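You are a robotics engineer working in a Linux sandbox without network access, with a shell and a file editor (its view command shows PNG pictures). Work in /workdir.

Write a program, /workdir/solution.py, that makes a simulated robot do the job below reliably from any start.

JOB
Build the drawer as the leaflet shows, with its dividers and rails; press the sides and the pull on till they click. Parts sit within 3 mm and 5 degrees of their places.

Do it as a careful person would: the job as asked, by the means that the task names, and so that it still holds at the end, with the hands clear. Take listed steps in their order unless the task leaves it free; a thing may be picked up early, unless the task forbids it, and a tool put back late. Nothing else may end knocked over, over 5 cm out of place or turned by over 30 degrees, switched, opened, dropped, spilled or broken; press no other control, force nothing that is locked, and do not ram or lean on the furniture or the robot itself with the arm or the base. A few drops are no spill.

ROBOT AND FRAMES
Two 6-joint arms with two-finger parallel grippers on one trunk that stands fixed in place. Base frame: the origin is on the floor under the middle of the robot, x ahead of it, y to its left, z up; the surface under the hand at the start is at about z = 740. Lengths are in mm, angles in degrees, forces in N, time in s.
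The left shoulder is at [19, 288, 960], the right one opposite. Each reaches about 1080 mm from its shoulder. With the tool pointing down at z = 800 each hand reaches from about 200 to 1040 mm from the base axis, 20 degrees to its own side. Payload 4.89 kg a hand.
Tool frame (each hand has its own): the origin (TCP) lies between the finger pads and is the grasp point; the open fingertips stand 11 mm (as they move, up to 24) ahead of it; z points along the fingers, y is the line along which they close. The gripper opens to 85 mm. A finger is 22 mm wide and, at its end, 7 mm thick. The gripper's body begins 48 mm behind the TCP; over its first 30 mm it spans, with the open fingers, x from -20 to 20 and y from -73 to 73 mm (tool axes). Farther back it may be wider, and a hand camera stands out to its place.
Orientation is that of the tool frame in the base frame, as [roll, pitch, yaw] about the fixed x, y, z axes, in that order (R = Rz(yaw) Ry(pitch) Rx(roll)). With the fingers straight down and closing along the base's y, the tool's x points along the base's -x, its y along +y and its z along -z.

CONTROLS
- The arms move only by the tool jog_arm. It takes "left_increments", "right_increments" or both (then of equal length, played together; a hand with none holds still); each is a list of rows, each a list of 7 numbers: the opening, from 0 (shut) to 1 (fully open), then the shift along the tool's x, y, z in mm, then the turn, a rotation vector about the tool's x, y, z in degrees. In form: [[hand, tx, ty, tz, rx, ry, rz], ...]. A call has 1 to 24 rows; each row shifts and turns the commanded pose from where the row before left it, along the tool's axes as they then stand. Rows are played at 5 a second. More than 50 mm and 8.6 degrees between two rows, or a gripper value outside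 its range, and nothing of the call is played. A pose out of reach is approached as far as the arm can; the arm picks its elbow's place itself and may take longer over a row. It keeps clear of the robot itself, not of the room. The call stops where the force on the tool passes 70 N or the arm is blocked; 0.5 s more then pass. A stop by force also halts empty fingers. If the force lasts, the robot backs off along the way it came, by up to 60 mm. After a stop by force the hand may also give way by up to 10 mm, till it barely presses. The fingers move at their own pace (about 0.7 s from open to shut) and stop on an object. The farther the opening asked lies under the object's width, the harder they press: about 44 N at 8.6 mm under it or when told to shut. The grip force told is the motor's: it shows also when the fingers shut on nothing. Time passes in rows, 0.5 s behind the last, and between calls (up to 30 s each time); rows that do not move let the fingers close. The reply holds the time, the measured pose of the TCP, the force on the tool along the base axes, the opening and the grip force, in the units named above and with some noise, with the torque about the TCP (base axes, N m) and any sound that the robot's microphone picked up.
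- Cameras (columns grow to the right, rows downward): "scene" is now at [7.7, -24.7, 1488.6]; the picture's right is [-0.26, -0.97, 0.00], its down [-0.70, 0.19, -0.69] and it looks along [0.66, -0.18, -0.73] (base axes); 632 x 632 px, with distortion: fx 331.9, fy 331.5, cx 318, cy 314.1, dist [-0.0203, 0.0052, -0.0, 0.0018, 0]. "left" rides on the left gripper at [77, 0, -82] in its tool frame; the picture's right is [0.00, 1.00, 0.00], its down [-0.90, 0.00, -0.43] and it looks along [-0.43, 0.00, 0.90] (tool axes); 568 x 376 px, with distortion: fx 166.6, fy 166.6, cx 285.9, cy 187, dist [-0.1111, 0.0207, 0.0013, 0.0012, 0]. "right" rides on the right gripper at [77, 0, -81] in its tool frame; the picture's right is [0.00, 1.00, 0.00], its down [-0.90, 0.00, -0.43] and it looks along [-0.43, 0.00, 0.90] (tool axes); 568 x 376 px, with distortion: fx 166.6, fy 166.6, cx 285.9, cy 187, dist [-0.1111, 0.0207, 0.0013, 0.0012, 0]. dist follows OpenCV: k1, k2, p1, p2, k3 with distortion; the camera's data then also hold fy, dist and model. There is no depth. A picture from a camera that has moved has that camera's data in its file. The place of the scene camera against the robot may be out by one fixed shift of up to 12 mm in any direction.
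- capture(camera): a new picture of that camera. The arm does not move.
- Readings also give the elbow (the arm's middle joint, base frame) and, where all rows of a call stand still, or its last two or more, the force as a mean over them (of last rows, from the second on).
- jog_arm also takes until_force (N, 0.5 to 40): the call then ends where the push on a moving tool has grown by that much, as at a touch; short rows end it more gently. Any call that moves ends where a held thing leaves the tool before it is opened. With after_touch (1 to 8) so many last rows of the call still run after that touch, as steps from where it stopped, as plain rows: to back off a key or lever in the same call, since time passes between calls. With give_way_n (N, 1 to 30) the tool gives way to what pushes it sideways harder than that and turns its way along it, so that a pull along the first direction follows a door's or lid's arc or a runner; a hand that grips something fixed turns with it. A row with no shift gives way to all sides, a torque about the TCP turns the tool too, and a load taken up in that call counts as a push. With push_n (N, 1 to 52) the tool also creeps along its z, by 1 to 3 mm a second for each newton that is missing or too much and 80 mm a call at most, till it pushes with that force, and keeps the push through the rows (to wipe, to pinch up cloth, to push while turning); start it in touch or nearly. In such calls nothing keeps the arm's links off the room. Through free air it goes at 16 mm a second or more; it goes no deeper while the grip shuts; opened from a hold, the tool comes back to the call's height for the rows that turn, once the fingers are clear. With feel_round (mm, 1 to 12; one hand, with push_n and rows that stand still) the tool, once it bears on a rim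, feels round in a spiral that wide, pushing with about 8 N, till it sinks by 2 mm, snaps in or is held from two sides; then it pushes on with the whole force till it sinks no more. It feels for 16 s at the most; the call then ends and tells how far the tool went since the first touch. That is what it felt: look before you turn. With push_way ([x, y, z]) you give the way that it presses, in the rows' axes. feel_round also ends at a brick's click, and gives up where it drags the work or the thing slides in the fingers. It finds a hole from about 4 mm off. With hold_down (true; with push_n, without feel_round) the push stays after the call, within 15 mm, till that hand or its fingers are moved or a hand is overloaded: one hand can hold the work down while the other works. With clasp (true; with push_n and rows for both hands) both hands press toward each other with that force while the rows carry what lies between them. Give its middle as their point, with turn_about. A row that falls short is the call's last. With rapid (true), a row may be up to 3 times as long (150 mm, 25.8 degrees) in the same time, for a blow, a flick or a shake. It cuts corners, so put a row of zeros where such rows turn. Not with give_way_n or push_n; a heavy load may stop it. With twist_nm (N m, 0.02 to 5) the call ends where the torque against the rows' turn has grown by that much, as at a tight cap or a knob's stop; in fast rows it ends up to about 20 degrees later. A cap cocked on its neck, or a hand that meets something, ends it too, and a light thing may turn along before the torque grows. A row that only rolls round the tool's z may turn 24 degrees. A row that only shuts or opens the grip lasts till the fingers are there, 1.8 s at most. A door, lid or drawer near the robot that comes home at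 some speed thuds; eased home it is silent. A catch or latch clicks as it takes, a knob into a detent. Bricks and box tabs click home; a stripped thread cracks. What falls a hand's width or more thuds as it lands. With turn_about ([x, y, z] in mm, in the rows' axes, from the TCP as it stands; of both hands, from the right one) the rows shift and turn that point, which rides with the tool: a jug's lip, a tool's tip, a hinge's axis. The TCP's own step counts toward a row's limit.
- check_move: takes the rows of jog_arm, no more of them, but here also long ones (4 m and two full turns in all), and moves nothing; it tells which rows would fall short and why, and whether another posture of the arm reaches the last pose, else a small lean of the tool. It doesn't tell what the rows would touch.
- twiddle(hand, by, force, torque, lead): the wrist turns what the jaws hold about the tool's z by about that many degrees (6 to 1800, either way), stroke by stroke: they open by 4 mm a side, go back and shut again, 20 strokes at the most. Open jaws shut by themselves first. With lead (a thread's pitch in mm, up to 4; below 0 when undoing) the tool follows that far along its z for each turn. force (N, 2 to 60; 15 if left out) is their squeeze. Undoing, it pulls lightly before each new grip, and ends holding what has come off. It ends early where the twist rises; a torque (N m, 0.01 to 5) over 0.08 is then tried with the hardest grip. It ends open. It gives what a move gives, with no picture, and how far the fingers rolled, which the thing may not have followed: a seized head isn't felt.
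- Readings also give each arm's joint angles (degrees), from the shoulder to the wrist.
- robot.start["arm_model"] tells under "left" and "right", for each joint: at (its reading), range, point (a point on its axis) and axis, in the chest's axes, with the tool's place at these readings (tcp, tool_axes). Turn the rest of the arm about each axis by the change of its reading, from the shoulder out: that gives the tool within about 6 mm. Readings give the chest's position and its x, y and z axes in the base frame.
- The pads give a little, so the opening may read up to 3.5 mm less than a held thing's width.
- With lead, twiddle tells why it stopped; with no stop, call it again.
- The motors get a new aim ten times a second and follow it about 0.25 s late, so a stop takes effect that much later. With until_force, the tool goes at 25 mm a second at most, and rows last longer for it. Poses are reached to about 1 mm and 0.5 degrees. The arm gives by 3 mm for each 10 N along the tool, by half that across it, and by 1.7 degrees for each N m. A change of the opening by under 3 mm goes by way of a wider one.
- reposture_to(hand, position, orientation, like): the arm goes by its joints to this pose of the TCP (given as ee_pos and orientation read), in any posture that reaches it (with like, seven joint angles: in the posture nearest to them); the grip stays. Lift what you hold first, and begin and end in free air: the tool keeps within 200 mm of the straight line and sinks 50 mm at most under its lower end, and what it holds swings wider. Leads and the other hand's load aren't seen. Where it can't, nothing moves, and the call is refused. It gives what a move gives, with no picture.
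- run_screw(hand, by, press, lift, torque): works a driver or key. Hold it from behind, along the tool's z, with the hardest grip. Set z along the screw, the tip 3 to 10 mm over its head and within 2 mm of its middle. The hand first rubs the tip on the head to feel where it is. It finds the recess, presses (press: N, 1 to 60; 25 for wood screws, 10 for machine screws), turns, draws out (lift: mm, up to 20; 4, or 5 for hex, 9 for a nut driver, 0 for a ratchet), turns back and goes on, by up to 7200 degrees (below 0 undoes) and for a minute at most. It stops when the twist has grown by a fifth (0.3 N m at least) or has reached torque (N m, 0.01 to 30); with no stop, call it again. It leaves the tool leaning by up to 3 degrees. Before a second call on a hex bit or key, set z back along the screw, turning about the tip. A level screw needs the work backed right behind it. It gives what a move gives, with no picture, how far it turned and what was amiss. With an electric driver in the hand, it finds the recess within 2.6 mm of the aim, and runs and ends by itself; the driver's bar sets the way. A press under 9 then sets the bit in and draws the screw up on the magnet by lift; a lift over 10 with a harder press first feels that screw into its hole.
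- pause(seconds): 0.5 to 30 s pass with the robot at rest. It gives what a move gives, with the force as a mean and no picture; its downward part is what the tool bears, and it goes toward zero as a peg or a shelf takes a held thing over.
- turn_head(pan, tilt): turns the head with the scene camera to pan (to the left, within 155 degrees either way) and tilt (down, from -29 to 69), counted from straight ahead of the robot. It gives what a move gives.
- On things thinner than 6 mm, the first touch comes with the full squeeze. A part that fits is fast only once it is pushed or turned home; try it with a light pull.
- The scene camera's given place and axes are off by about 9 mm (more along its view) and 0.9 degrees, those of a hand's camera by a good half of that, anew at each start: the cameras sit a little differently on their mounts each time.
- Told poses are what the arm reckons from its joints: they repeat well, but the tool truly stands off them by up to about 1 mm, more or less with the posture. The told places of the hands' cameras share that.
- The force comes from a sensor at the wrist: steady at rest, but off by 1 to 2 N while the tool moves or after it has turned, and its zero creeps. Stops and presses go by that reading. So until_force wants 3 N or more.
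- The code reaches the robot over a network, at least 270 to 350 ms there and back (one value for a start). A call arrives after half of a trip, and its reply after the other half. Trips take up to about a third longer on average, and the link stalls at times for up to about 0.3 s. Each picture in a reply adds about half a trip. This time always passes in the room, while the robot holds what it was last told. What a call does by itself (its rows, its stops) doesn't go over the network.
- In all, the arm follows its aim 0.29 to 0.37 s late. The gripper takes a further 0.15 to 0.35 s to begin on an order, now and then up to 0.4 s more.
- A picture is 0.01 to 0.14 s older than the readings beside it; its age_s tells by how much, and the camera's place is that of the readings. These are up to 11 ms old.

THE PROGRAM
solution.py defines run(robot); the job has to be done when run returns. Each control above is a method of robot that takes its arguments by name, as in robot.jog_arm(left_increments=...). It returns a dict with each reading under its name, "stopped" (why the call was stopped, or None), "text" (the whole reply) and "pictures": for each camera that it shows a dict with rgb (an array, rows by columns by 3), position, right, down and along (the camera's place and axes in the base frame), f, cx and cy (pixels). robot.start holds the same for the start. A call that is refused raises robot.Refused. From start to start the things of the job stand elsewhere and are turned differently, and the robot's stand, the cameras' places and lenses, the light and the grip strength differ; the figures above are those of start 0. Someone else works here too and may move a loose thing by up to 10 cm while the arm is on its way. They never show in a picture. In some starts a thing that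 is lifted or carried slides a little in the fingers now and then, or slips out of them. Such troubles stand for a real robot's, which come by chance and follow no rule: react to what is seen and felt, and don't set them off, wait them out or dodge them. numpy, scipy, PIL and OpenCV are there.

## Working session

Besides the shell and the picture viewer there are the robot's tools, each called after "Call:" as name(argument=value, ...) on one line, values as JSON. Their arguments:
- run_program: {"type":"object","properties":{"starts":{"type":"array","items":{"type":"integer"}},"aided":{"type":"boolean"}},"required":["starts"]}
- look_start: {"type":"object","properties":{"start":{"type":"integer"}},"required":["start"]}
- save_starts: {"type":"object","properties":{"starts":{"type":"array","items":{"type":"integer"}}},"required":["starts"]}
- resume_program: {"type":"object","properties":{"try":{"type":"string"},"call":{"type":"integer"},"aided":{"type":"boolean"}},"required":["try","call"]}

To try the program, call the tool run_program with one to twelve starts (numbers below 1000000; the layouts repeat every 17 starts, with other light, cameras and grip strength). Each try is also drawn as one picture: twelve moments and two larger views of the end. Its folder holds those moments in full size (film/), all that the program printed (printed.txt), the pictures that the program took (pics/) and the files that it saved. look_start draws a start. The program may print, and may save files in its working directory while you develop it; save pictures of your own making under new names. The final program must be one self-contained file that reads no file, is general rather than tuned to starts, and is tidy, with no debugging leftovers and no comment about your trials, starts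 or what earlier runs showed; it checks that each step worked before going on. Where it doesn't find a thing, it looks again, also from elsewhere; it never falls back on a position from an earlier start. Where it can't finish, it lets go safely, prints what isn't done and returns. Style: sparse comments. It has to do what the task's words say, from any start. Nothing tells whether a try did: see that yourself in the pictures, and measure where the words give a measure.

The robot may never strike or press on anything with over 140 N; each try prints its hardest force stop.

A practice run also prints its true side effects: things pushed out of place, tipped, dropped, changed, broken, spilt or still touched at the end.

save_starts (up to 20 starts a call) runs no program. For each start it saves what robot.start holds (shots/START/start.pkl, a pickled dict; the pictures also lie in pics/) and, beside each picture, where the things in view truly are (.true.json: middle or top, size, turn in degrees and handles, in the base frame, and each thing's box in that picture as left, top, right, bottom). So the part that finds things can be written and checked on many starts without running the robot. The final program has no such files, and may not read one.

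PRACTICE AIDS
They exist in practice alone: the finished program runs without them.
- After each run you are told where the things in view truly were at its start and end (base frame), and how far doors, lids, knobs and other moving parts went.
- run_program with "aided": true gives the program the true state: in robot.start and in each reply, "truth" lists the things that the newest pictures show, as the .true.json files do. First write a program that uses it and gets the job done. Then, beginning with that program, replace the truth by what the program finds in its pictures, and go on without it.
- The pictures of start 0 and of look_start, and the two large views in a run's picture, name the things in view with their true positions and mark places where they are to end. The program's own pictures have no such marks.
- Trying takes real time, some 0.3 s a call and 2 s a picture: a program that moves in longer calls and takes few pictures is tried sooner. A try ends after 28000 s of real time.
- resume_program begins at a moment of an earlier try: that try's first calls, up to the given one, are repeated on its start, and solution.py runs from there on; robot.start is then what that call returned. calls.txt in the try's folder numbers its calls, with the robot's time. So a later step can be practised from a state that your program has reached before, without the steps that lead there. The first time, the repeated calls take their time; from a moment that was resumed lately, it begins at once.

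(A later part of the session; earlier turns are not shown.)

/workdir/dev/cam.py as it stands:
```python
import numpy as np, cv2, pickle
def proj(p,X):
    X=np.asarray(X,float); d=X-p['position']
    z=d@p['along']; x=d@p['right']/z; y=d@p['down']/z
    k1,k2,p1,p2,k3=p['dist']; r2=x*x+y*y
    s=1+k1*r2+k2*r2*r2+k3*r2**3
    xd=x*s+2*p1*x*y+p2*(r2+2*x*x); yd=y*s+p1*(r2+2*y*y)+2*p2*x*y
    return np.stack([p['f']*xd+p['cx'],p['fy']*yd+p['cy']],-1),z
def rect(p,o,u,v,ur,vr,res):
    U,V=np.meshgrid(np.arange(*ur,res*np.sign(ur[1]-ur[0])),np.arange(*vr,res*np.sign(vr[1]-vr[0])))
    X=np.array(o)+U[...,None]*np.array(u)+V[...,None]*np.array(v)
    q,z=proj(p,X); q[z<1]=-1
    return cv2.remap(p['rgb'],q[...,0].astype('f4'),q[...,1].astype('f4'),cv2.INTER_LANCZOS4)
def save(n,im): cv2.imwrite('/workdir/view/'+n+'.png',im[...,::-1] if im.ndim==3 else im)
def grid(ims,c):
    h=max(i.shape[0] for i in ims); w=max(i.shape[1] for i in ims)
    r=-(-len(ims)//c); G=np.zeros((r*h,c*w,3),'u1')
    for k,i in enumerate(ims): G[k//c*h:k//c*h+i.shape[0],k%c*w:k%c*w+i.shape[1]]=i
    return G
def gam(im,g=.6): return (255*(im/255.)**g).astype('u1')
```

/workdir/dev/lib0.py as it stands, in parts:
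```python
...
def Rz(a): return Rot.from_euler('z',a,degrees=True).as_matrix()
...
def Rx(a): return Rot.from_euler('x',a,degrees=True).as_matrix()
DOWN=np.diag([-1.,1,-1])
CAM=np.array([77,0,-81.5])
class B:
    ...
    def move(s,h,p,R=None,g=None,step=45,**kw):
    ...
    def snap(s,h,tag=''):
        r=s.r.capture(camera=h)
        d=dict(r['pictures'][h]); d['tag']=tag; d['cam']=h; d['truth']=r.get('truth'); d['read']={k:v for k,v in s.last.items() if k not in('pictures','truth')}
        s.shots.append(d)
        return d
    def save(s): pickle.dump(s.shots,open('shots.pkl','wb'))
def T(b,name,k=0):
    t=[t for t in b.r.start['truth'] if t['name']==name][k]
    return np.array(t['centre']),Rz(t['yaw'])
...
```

View /workdir/view/a.png

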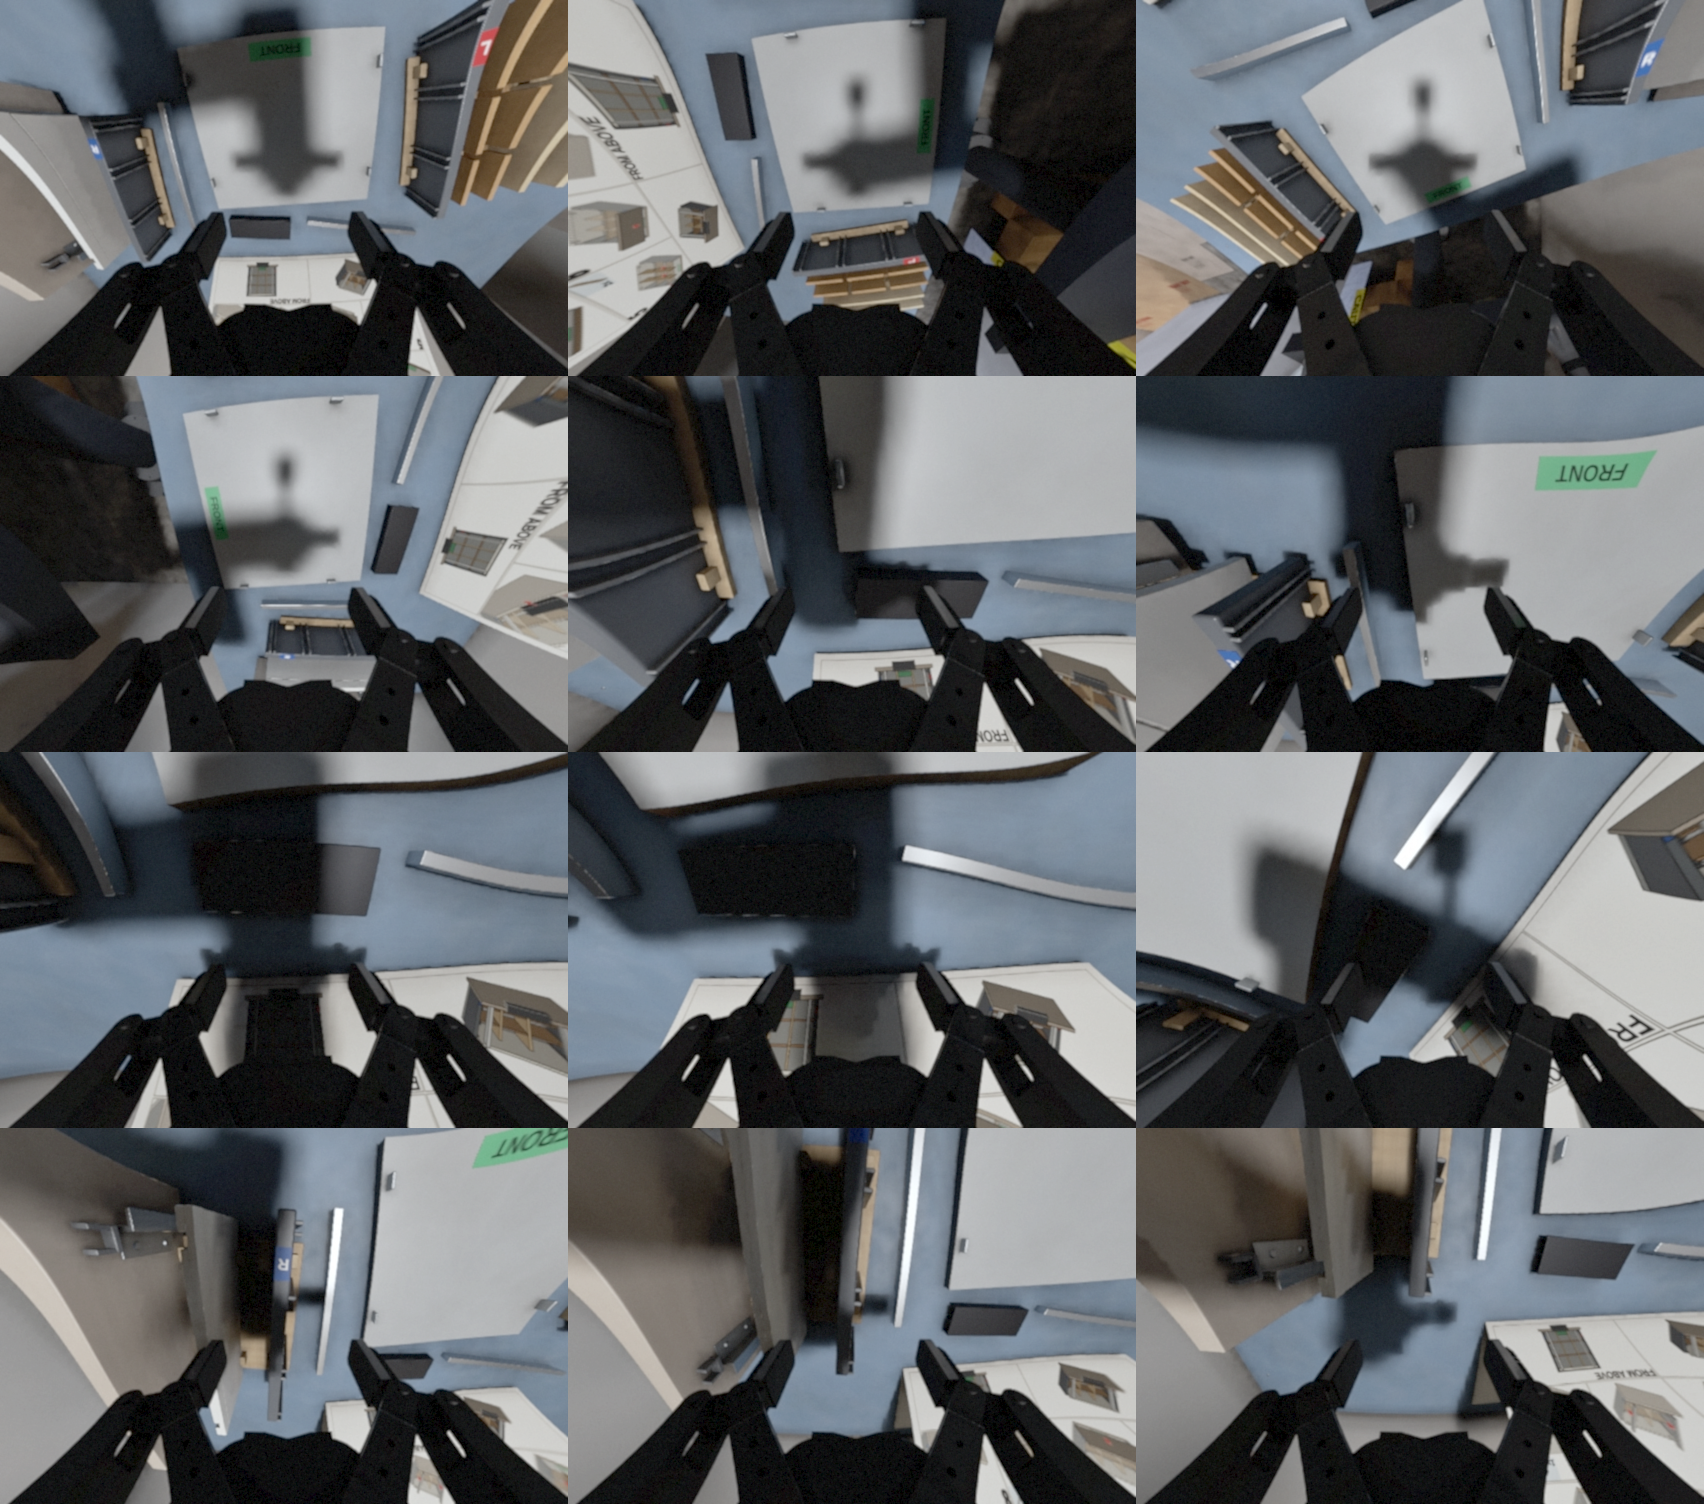

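View /workdir/view/b.png

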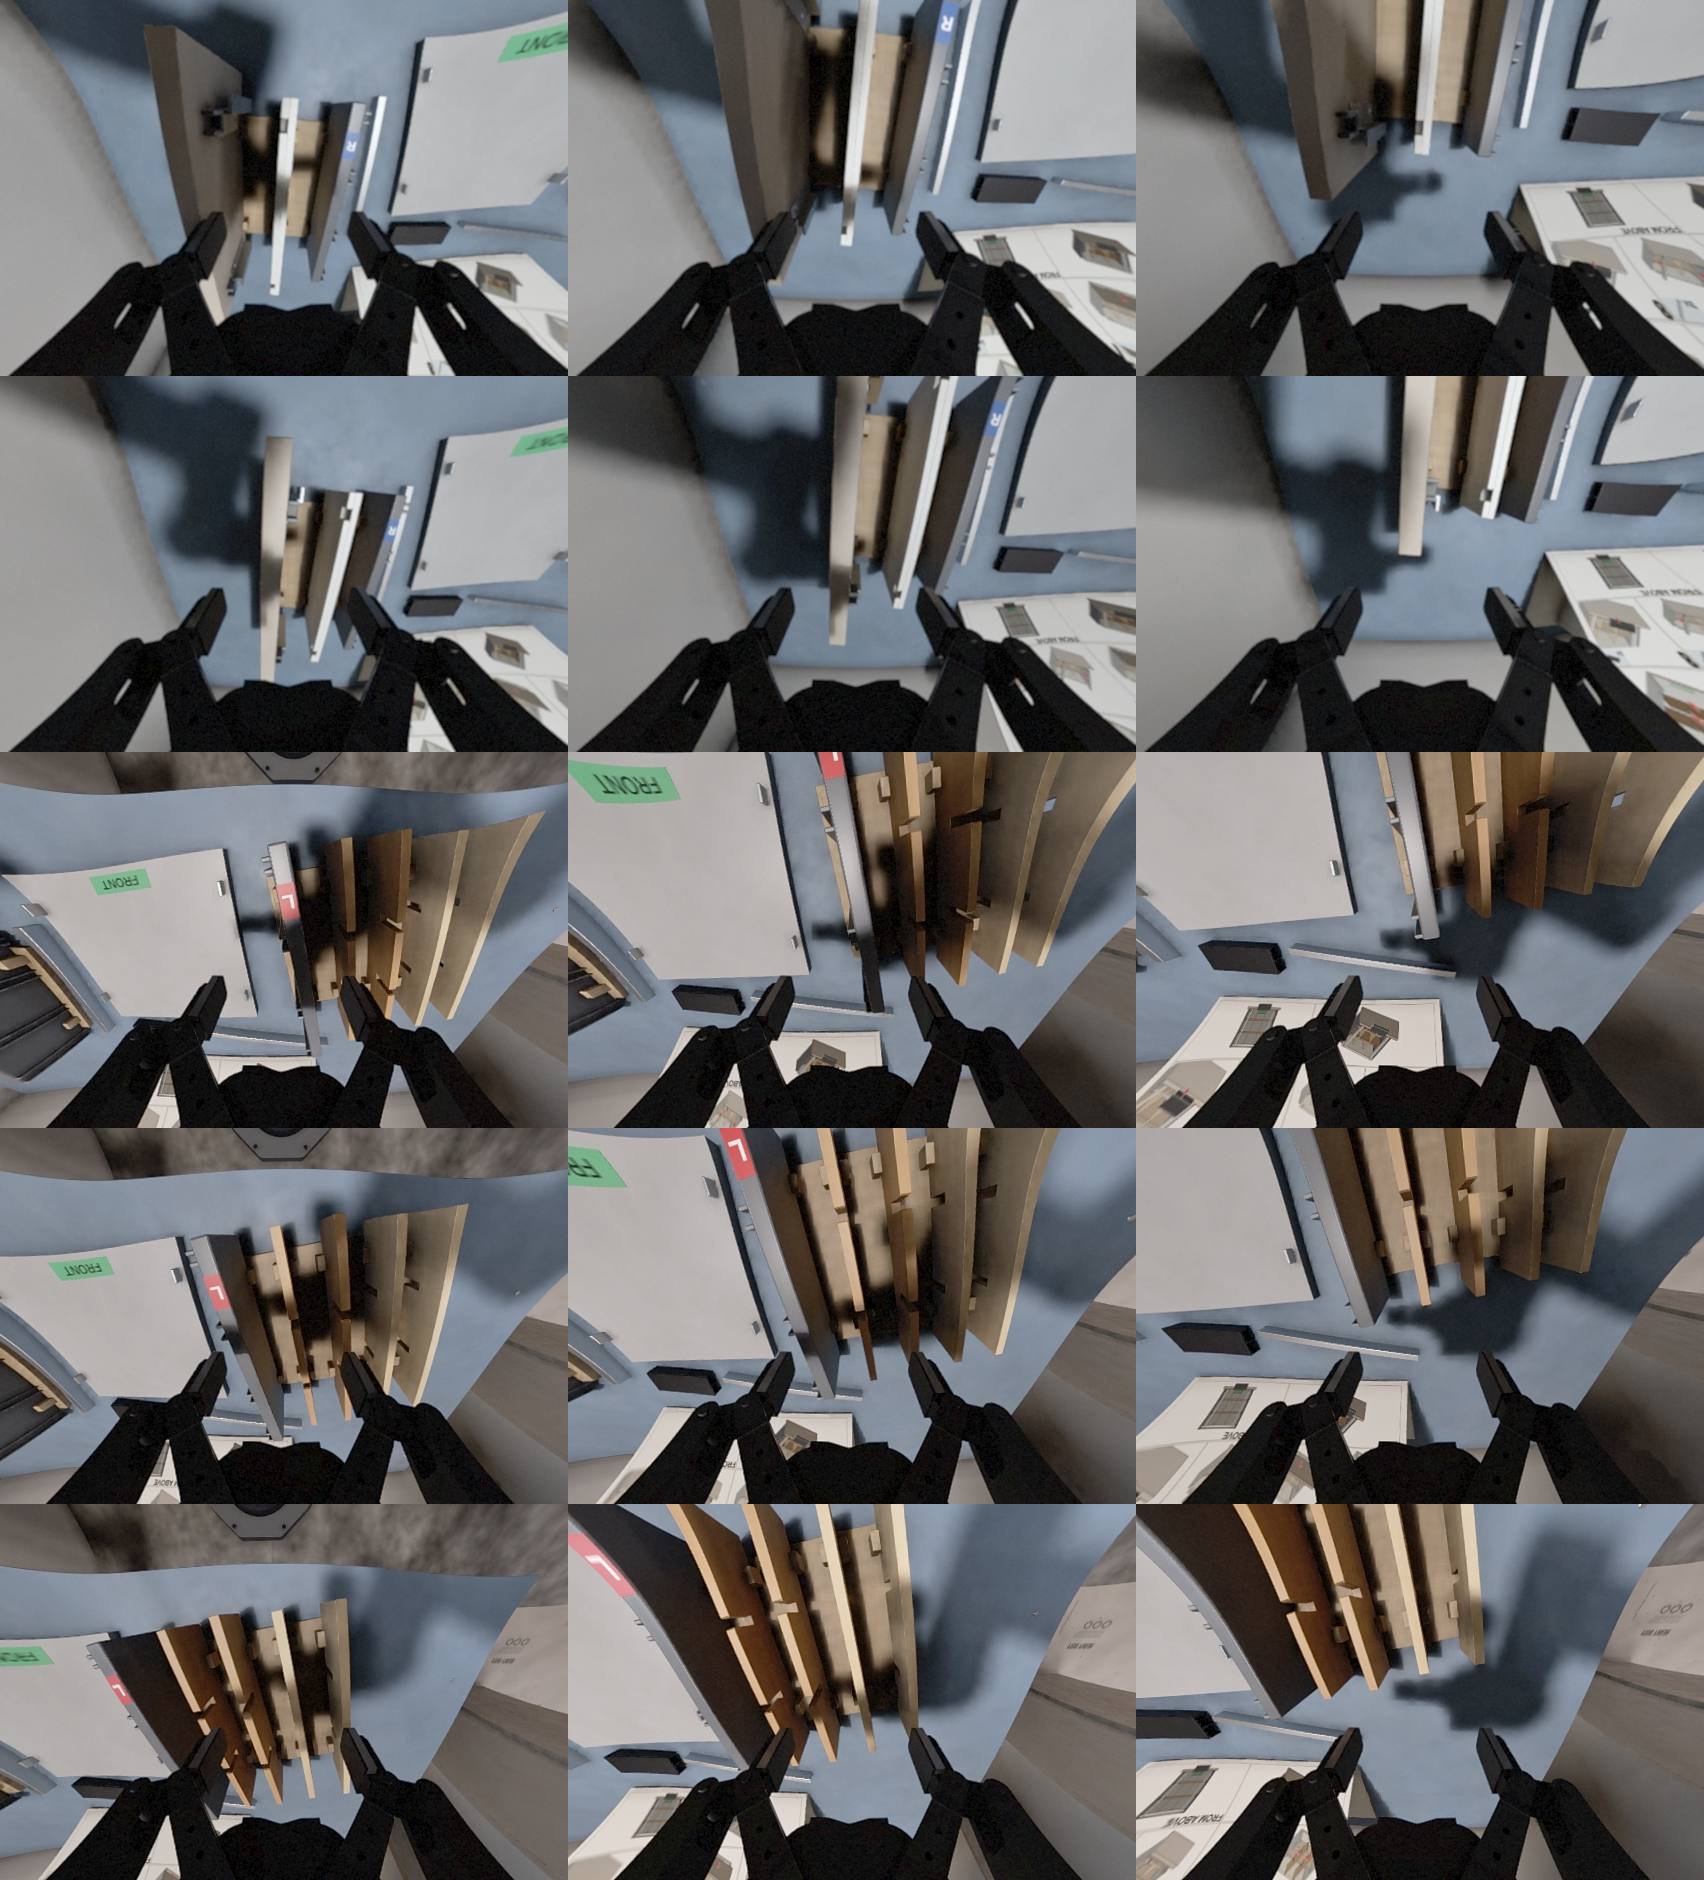

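```bash
cd /workdir; cat >> dev/lib0.py <<'E'
def still(b,h,g,n=5):
    b.g[h]=g
    b.last=b.r.jog_arm(**{h+'_increments':[[g,0,0,0,0,0,0]]*n})
    print('grip',b.last[h+'_finger_gap'],b.last[h+'_grip_force'],b.last[h+'_force'])
def pick(b,h,p,yaw,g=.4):
    R=Rz(yaw)@DOWN
    b.move(h,[p[0],p[1],990],R,g=g); b.move(h,np.array(p)+[0,0,50],R); b.move(h,p,R,step=15)
    still(b,h,0); b.snap(h,'held0')
    b.move(h,np.array(p)+[0,0,40],R,step=10); b.move(h,[p[0],p[1],1020],R); still(b,h,0); b.snap(h,'held1')
def put(b,h,p,yaw,g=.4):
    R=Rz(yaw)@DOWN
    b.move(h,[p[0],p[1],1020],R); b.move(h,np.array(p)+[0,0,40],R);b.move(h,np.array(p)+[0,0,30],R); b.move(h,np.array(p)+[0,0,.5],R,step=10)
    still(b,h,g);b.move(h,[p[0],p[1],990],R)
def view(b,h,tgt,R,dist,tag):
    d=R@np.array([-.2,0,.98])
    b.move(h,np.array(tgt)-d*dist-R@CAM,R)
    b.snap(h,tag)
E
cat > dev/ex1.py <<'E'
def run(robot):
    b=B(robot)
    b.move('left',[500,400,1050])
    c,Q=T(b,'right drawer side')
    pick(b,'right',c+[0,0,32],-5)
    P=np.array([620,-60,1010.])
    # face up-left 
    H=Rx(50)@DOWN
    b.move('right',P+[0,-150,0],H);b.move('right',P,H)
    V=Rx(-40)@DOWN
    view(b,'left',P+H@[0,0,35],V,200,'face')
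    for x in(-100,-40,40,100): view(b,'left',P+H@[x,10,35],V,112,'face%d'%x)
    view(b,'left',P+H@[0,0,35],V,260,'face')
    H=Rx(100)@DOWN
    b.move('right',P+[0,-60,0],H)
    P2=P+[0,-60,0]
    V=Rx(-80)@DOWN
    view(b,'left',P2+H@[0,0,70],V,220,'under')
    for x in(-100,100): view(b,'left',P2+H@[x,0,70],V,112,'under%d'%x)
    view(b,'left',P2+H@[0,0,70],V,300,'under')
    H=Rx(20)@Rz(-90)@DOWN
    P2=P+[0,-150,30]
    b.move('right',P2,H)
    V=Rx(-70)@DOWN
    view(b,'left',P2+H@[125,0,35],V,112,'end')
    V=Rx(-30)@DOWN
    view(b,'left',P2+H@[125,0,35],V,200,'end')
    b.move('left',[500,400,1050],DOWN)
    b.save()
E
cat dev/lib0.py dev/ex1.py > solution.py
```

```text
(no output)
```

Call:
run_program(starts=[0], aided=true)

```text
start 0: the program ran to its end; ended at 56 s after 39 calls; force stops 0; side effects: drawer side r is still touched; picture: runs/007_start0/film.png
truly, at the start (base frame, mm): drawer bottom middle [690.0, -221.0, 754.0], turned -86.0 degrees; drawer back middle [771.0, -534.0, 799.0], turned -5.0 degrees; drawer front middle [765.0, -596.0, 816.0], turned -5.0 degrees; cross divider middle [671.0, 37.0, 779.0], turned 11.0 degrees; long divider middle [653.0, 128.0, 779.0], turned 11.0 degrees; cross divider middle [662.0, 83.0, 779.0], turned 11.0 degrees; long divider middle [645.0, 173.0, 779.0], turned 11.0 degrees; gallery rail middle [873.0, -65.0, 749.0], turned 171.0 degrees; gallery rail middle [760.0, -407.0, 749.0], turned -91.0 degrees; left drawer side middle [681.0, -15.0, 786.0], turned -79.0 degrees; right drawer side middle [776.0, -469.0, 786.0], turned -95.0 degrees; edge pull middle [873.0, -273.0, 749.0], turned -92.0 degrees; board rack middle [663.0, 81.0, 753.0], turned -79.0 degrees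; board rack middle [770.0, -538.0, 753.0], turned -95.0 degrees
truly, at the end (base frame, mm): drawer bottom middle [690.0, -221.0, 754.0], turned -86.0 degrees; drawer back middle [771.0, -533.0, 799.0], turned -5.0 degrees; drawer front middle [765.0, -595.0, 816.0], turned -5.0 degrees; cross divider middle [671.0, 37.0, 779.0], turned 11.0 degrees; long divider middle [653.0, 128.0, 779.0], turned 11.0 degrees; cross divider middle [662.0, 83.0, 779.0], turned 11.0 degrees; long divider middle [645.0, 173.0, 779.0], turned 11.0 degrees; gallery rail middle [873.0, -65.0, 749.0], turned 171.0 degrees; gallery rail middle [760.0, -407.0, 749.0], turned -91.0 degrees; left drawer side middle [681.0, -15.0, 786.0], turned -79.0 degrees; right drawer side middle [624.0, -101.0, 1018.0], turned 171.0 degrees; edge pull middle [873.0, -273.0, 749.0], turned -92.0 degrees; board rack middle [663.0, 81.0, 753.0], turned -79.0 degrees
left to [ 500.  400. 1050.] err [-0.4 -0.2 -0.2] [ 0.3  0.  -0. ] [0.0, 0.5, 0.4] t 2.2 []
right to [ 776. -469.  990.] err [ 1.1  0.  -0.3] [-0.2  0.4  0. ] [-0.3, 0.1, 0.0] t 4.3 []
right to [ 776. -469.  868.] err [ 0.1 -0.8  0. ] [-0.1 -0.1 -0. ] [-0.6, 0.1, 0.4] t 5.8 []
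right to [ 776. -469.  818.] err [ 0.5  0.1 -0.2] [ 0.4 -0.1  0. ] [-0.7, 0.2, 0.1] t 7.5 []
grip 14.0 43.1 [-1.2, -2.3, 0.3]
right to [ 776. -469.  858.] err [-0.1  0.1  0.7] [-0.4 -0.3 -0. ] [-0.1, 0.4, -3.0] t 12.4 []
right to [ 776. -469. 1020.] err [ 0.5  0.6 -0.4] [-0.   0.4  0. ] [0.0, 0.2, -2.9] t 14.1 []
grip 14.0 44.0 [0.1, 0.2, -3.4]
right to [ 620. -210. 1010.] err [-0.5 -0.7 -0.5] [ 0.2  0.  -0.1] [0.4, -0.3, -3.0] t 18.9 []
right to [ 620.  -60. 1010.] err [-0.3  0.3 -0.7] [-0.1 -0.1 -0. ] [0.2, 0.0, -2.8] t 20.6 []
left to [ 657.    40.4 1075.2] err [ 0.  -0.7 -0. ] [-0.4  0.2 -0.2] [-0.3, -1.6, -1.2] t 23.3 []
left to [ 774.6   -8.6 1016.8] err [ 0.5 -0.4 -0.2] [0.2 0.1 0.1] [-0.6, -1.1, -0.6] t 25.6 []
left to [ 714.6   -8.6 1016.8] err [0.2 1.  0.2] [ 0.3 -0.2  0.2] [0.2, -1.5, -1.8] t 27.3 []
left to [ 634.6   -8.6 1016.8] err [-0.4 -0.8 -0.1] [-0.1 -0.3 -0. ] [0.1, -0.8, -0.9] t 29.1 []
left to [ 574.6   -8.6 1016.8] err [0.3 0.4 0.4] [-0.1 -0.2 -0.1] [-0.7, -1.3, -1.6] t 30.8 []
left to [ 645.    78.2 1120.3] err [ 0.9 -0.2  0.2] [-0.   0.3  0. ] [-1.0, -1.7, -1.6] t 33.0 []
right to [ 620. -120. 1010.] err [ 0.6 -0.8 -0.2] [0.3 0.2 0. ] [0.5, -0.9, -3.2] t 36.2 []
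left to [ 653.    81.  1045.4] err [-0.7  0.1 -0.3] [ 0.2 -0.   0.2] [-0.8, -2.5, -2.7] t 38.3 []
left to [ 774.6  -23.2 1027.1] err [ 0.2 -0.1 -0.9] [-0.2  0.1 -0.2] [-1.4, -2.4, -3.0] t 40.9 []
left to [ 574.6  -23.2 1027.1] err [0.7 0.2 0. ] [ 0.1 -0.5 -0.1] [-0.7, -2.7, -3.3] t 43.3 []
left to [ 637.   158.2 1059.1] err [ 0.4 -0.9  1. ] [-0.1  0.2  0. ] [-1.3, -2.6, -3.6] t 45.6 []
right to [ 620. -210. 1040.] err [ -0.6  77.9 -25.4] [-53.4  53.6 -63.4] [0.4, -0.6, -3.4] t 47.7 []
left to [ 674.6  -54.  1059.5] err [0.6 0.4 0.6] [0.  0.1 0.3] [-0.5, -1.8, -2.9] t 49.6 []
left to [ 657.   -23.3 1149. ] err [-0.2 -0.2 -0.5] [ 0.3  0.1 -0.2] [0.6, -1.3, -1.1] t 52.2 []
left to [ 500.  400. 1050.] err [-0.4  0.1  1.1] [ 0.2 -0.1  0. ] [0.5, -0.2, 0.3] t 55.8 []
```

```bash
cd /workdir; python3 - <<'E'
import sys; sys.path.insert(0,'dev')
from cam import *; from lib0 import *
S=pickle.load(open('runs/007_start0/shots.pkl','rb'))
print([(i,s['tag']) for i,s in enumerate(S)])
save('a',grid([gam(s['rgb'],.5) for s in S],3))
print(S[-1]['read']['text'])
E
```

```text
[(0, 'held0'), (1, 'held1'), (2, 'face'), (3, 'face-100'), (4, 'face-40'), (5, 'face40'), (6, 'face100'), (7, 'face'), (8, 'under'), (9, 'under-100'), (10, 'under100'), (11, 'under'), (12, 'end'), (13, 'end')]
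time_s: 52.2
left_ee_pos: [656.8, -23.5, 1148.5]
left_orientation: [-149.7, -0.2, -179.9]
left_force: [0.6, -1.3, -1.1]
left_wrist_torque: [0.04, 0.04, -0.08]
left_finger_gap: 85.2
left_grip_force: 0.1
left_joint angles: [16.9, 24.2, 0.0, 66.7, 100.5, 61.1, 19.5]
left_elbow: [225.0, 363.0, 1348.0]
right_ee_pos: [620.1, -132.4, 1014.3]
right_orientation: [89.5, -11.0, 172.6]
right_force: [0.9, -0.6, -3.1]
right_wrist_torque: [-0.09, -0.02, 0.2]
right_finger_gap: 14.0
right_grip_force: 43.6
right_joint angles: [-9.5, 30.0, 0.0, 93.9, 19.7, 2.0, -93.2]
right_elbow: [270.8, -448.0, 1328.0]
left joints allow a turn about the tool's z of: [190.0, -150.0]
chest position: [0.2, 0.0, 960.2]
chest axes: [[1.0, 0.0, -0.0001], [0.0, 1.0, 0.0], [0.0001, 0.0, 1.0]]
head pan, tilt: [-14.8, 46.7]
```

View /workdir/view/a.png

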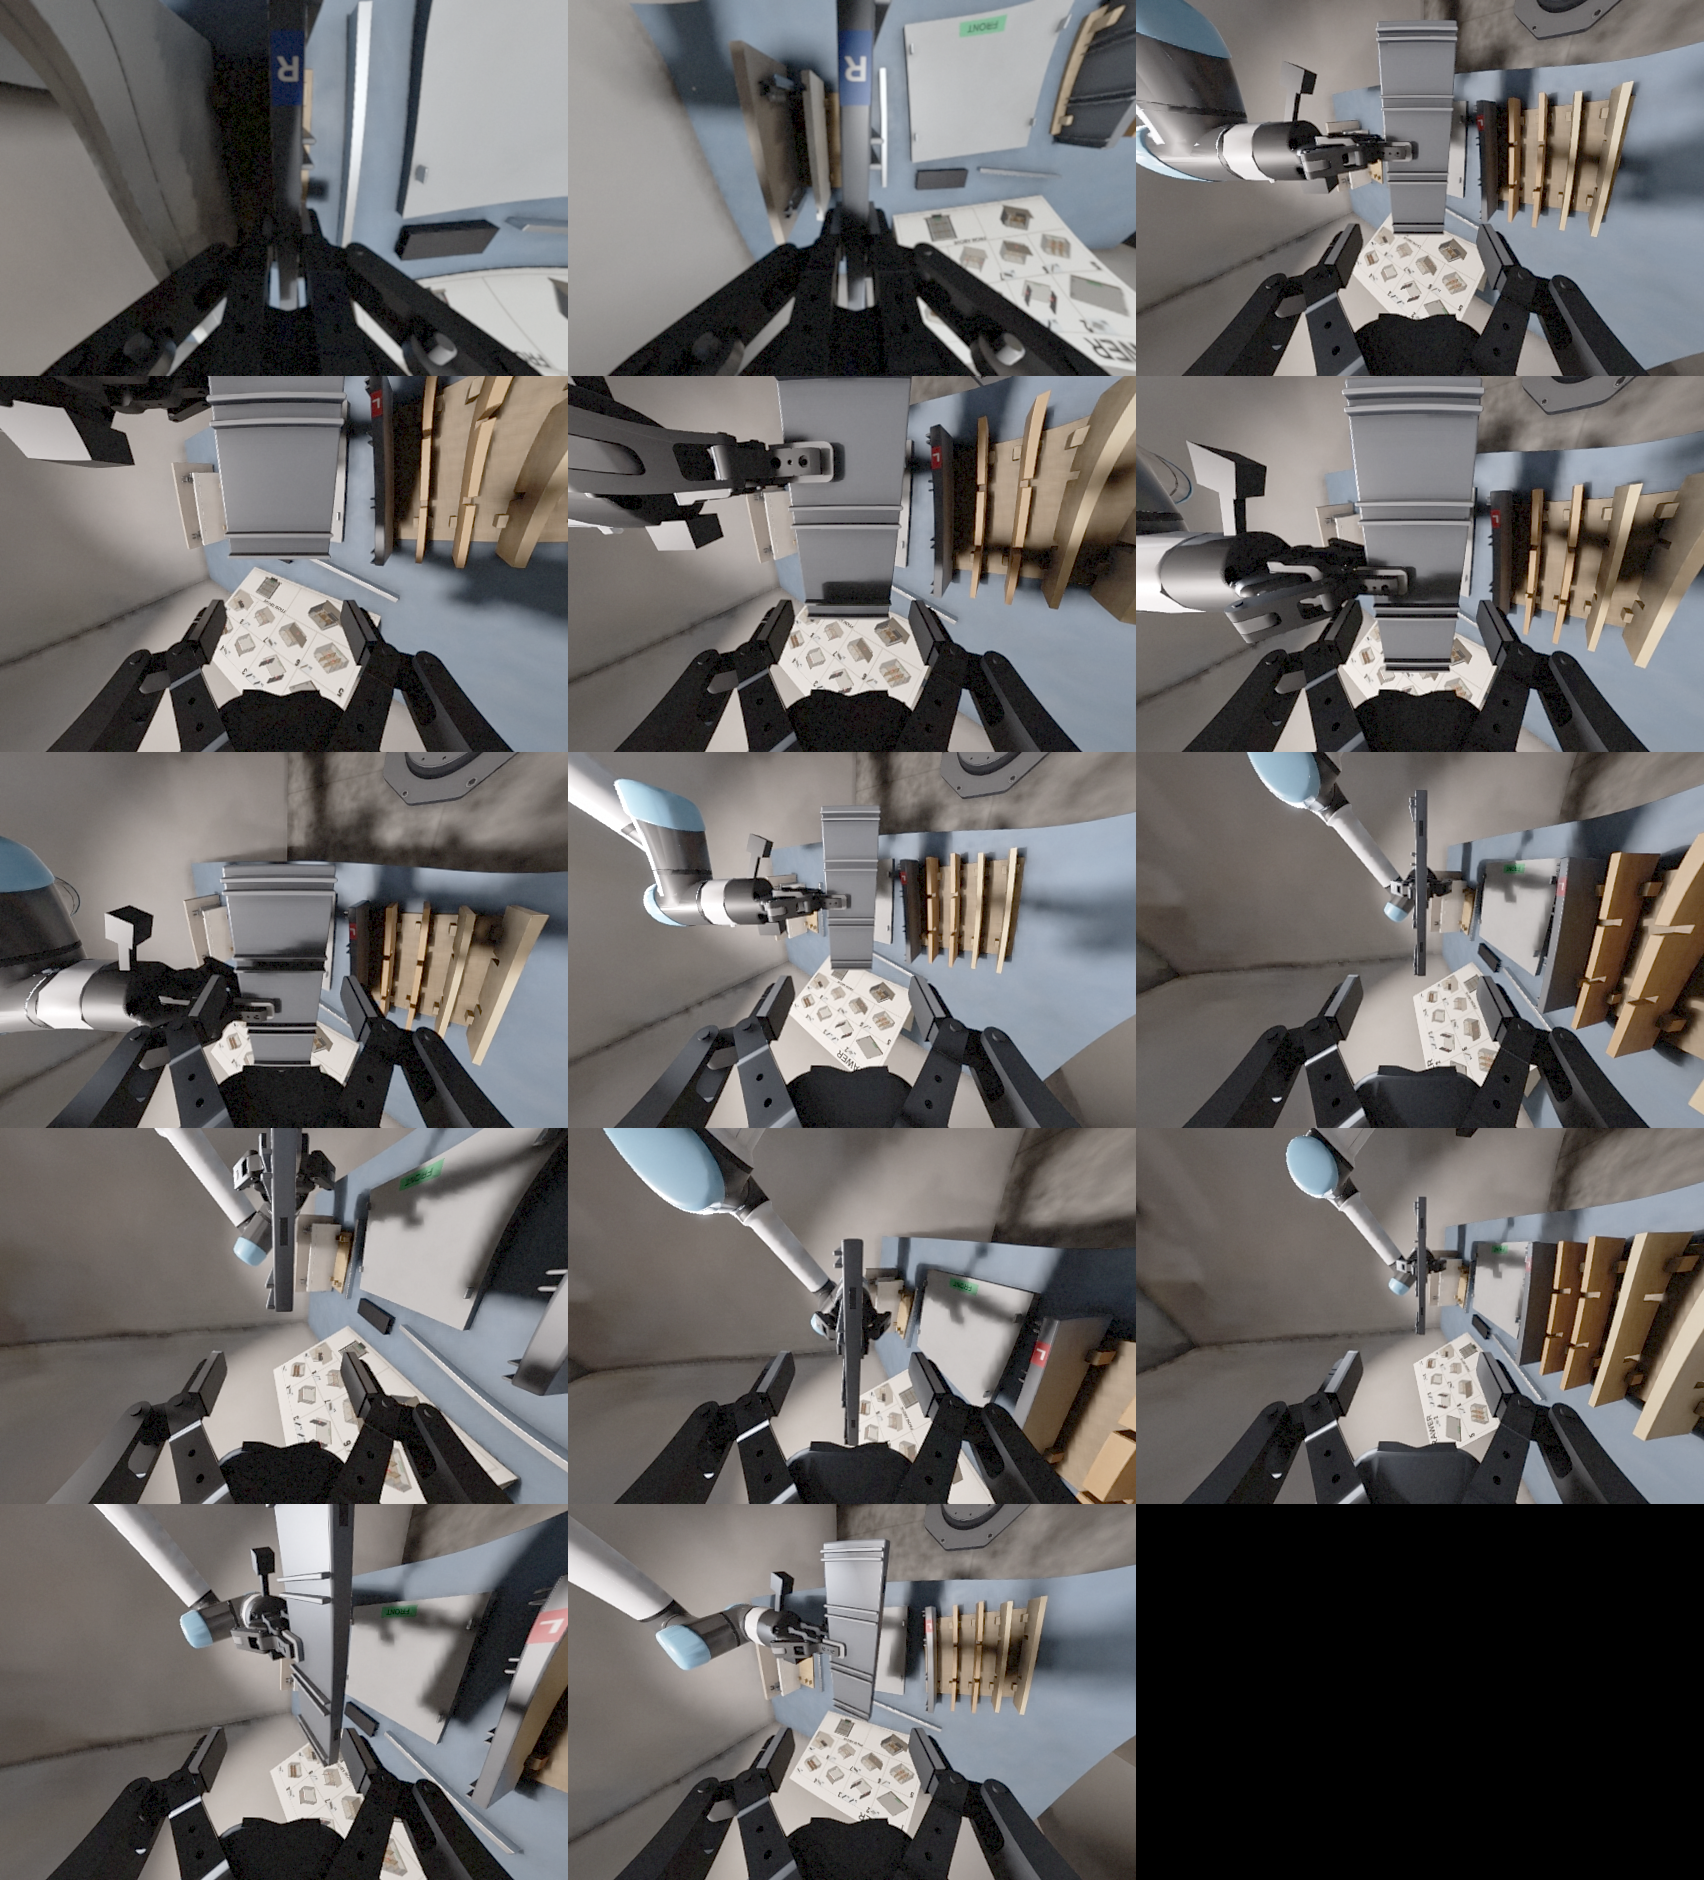

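```bash
cd /workdir; cat >> dev/cam.py <<'E'
from scipy.spatial.transform import Rotation as Rot
def tool(s,h): return np.array(s['read'][h+'_ee_pos']),Rot.from_euler('xyz',s['read'][h+'_orientation'],degrees=True).as_matrix()
def ruled(p,o,u,v,ur,vr,res,g=.6,step=10):
    im=gam(rect(p,o,u,v,ur,vr,res),g).copy()
    for a in np.arange(np.ceil(min(ur)/step)*step,max(ur),step):
        x=int(round(abs(a-ur[0])/res)); cv2.line(im,(x,0),(x,10),(255,255,0),1); cv2.putText(im,'%d'%a,(x-10,22),0,.38,(255,255,0),1)
        for b in np.arange(np.ceil(min(vr)/step)*step,max(vr),step):
            y=int(round(abs(b-vr[0])/res)); cv2.circle(im,(x,y),1,(255,60,60),-1)
    for b in np.arange(np.ceil(min(vr)/step)*step,max(vr),step):
        y=int(round(abs(b-vr[0])/res)); cv2.line(im,(0,y),(10,y),(255,255,0),1); cv2.putText(im,'%d'%b,(12,y+4),0,.38,(255,255,0),1)
    return im
E
python3 - <<'E'
import sys; sys.path.insert(0,'dev')
from cam import *; from lib0 import *
S=pickle.load(open('runs/007_start0/shots.pkl','rb'))
ims=[]
for i,ur in((2,(-135,135)),(3,(-135,0)),(6,(0,135))):
    p,R=tool(S[i],'right')
    ims.append(ruled(S[i],p+R@[0,13,0],R[:,0],R[:,2],ur,(-20,80),.15,.8))
save('a',np.vstack([ims[0],np.hstack(ims[1:])]))
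ims=[]
for i,ur in((8,(-135,135)),(9,(-135,0)),(10,(0,135))):
    p,R=tool(S[i],'right')
    ims.append(ruled(S[i],p+R@[0,0,69],R[:,0],R[:,1],ur,(-25,25),.15,.5))
save('b',np.vstack([ims[0],np.hstack(ims[1:])]))
E
```

```text
(no output)
```

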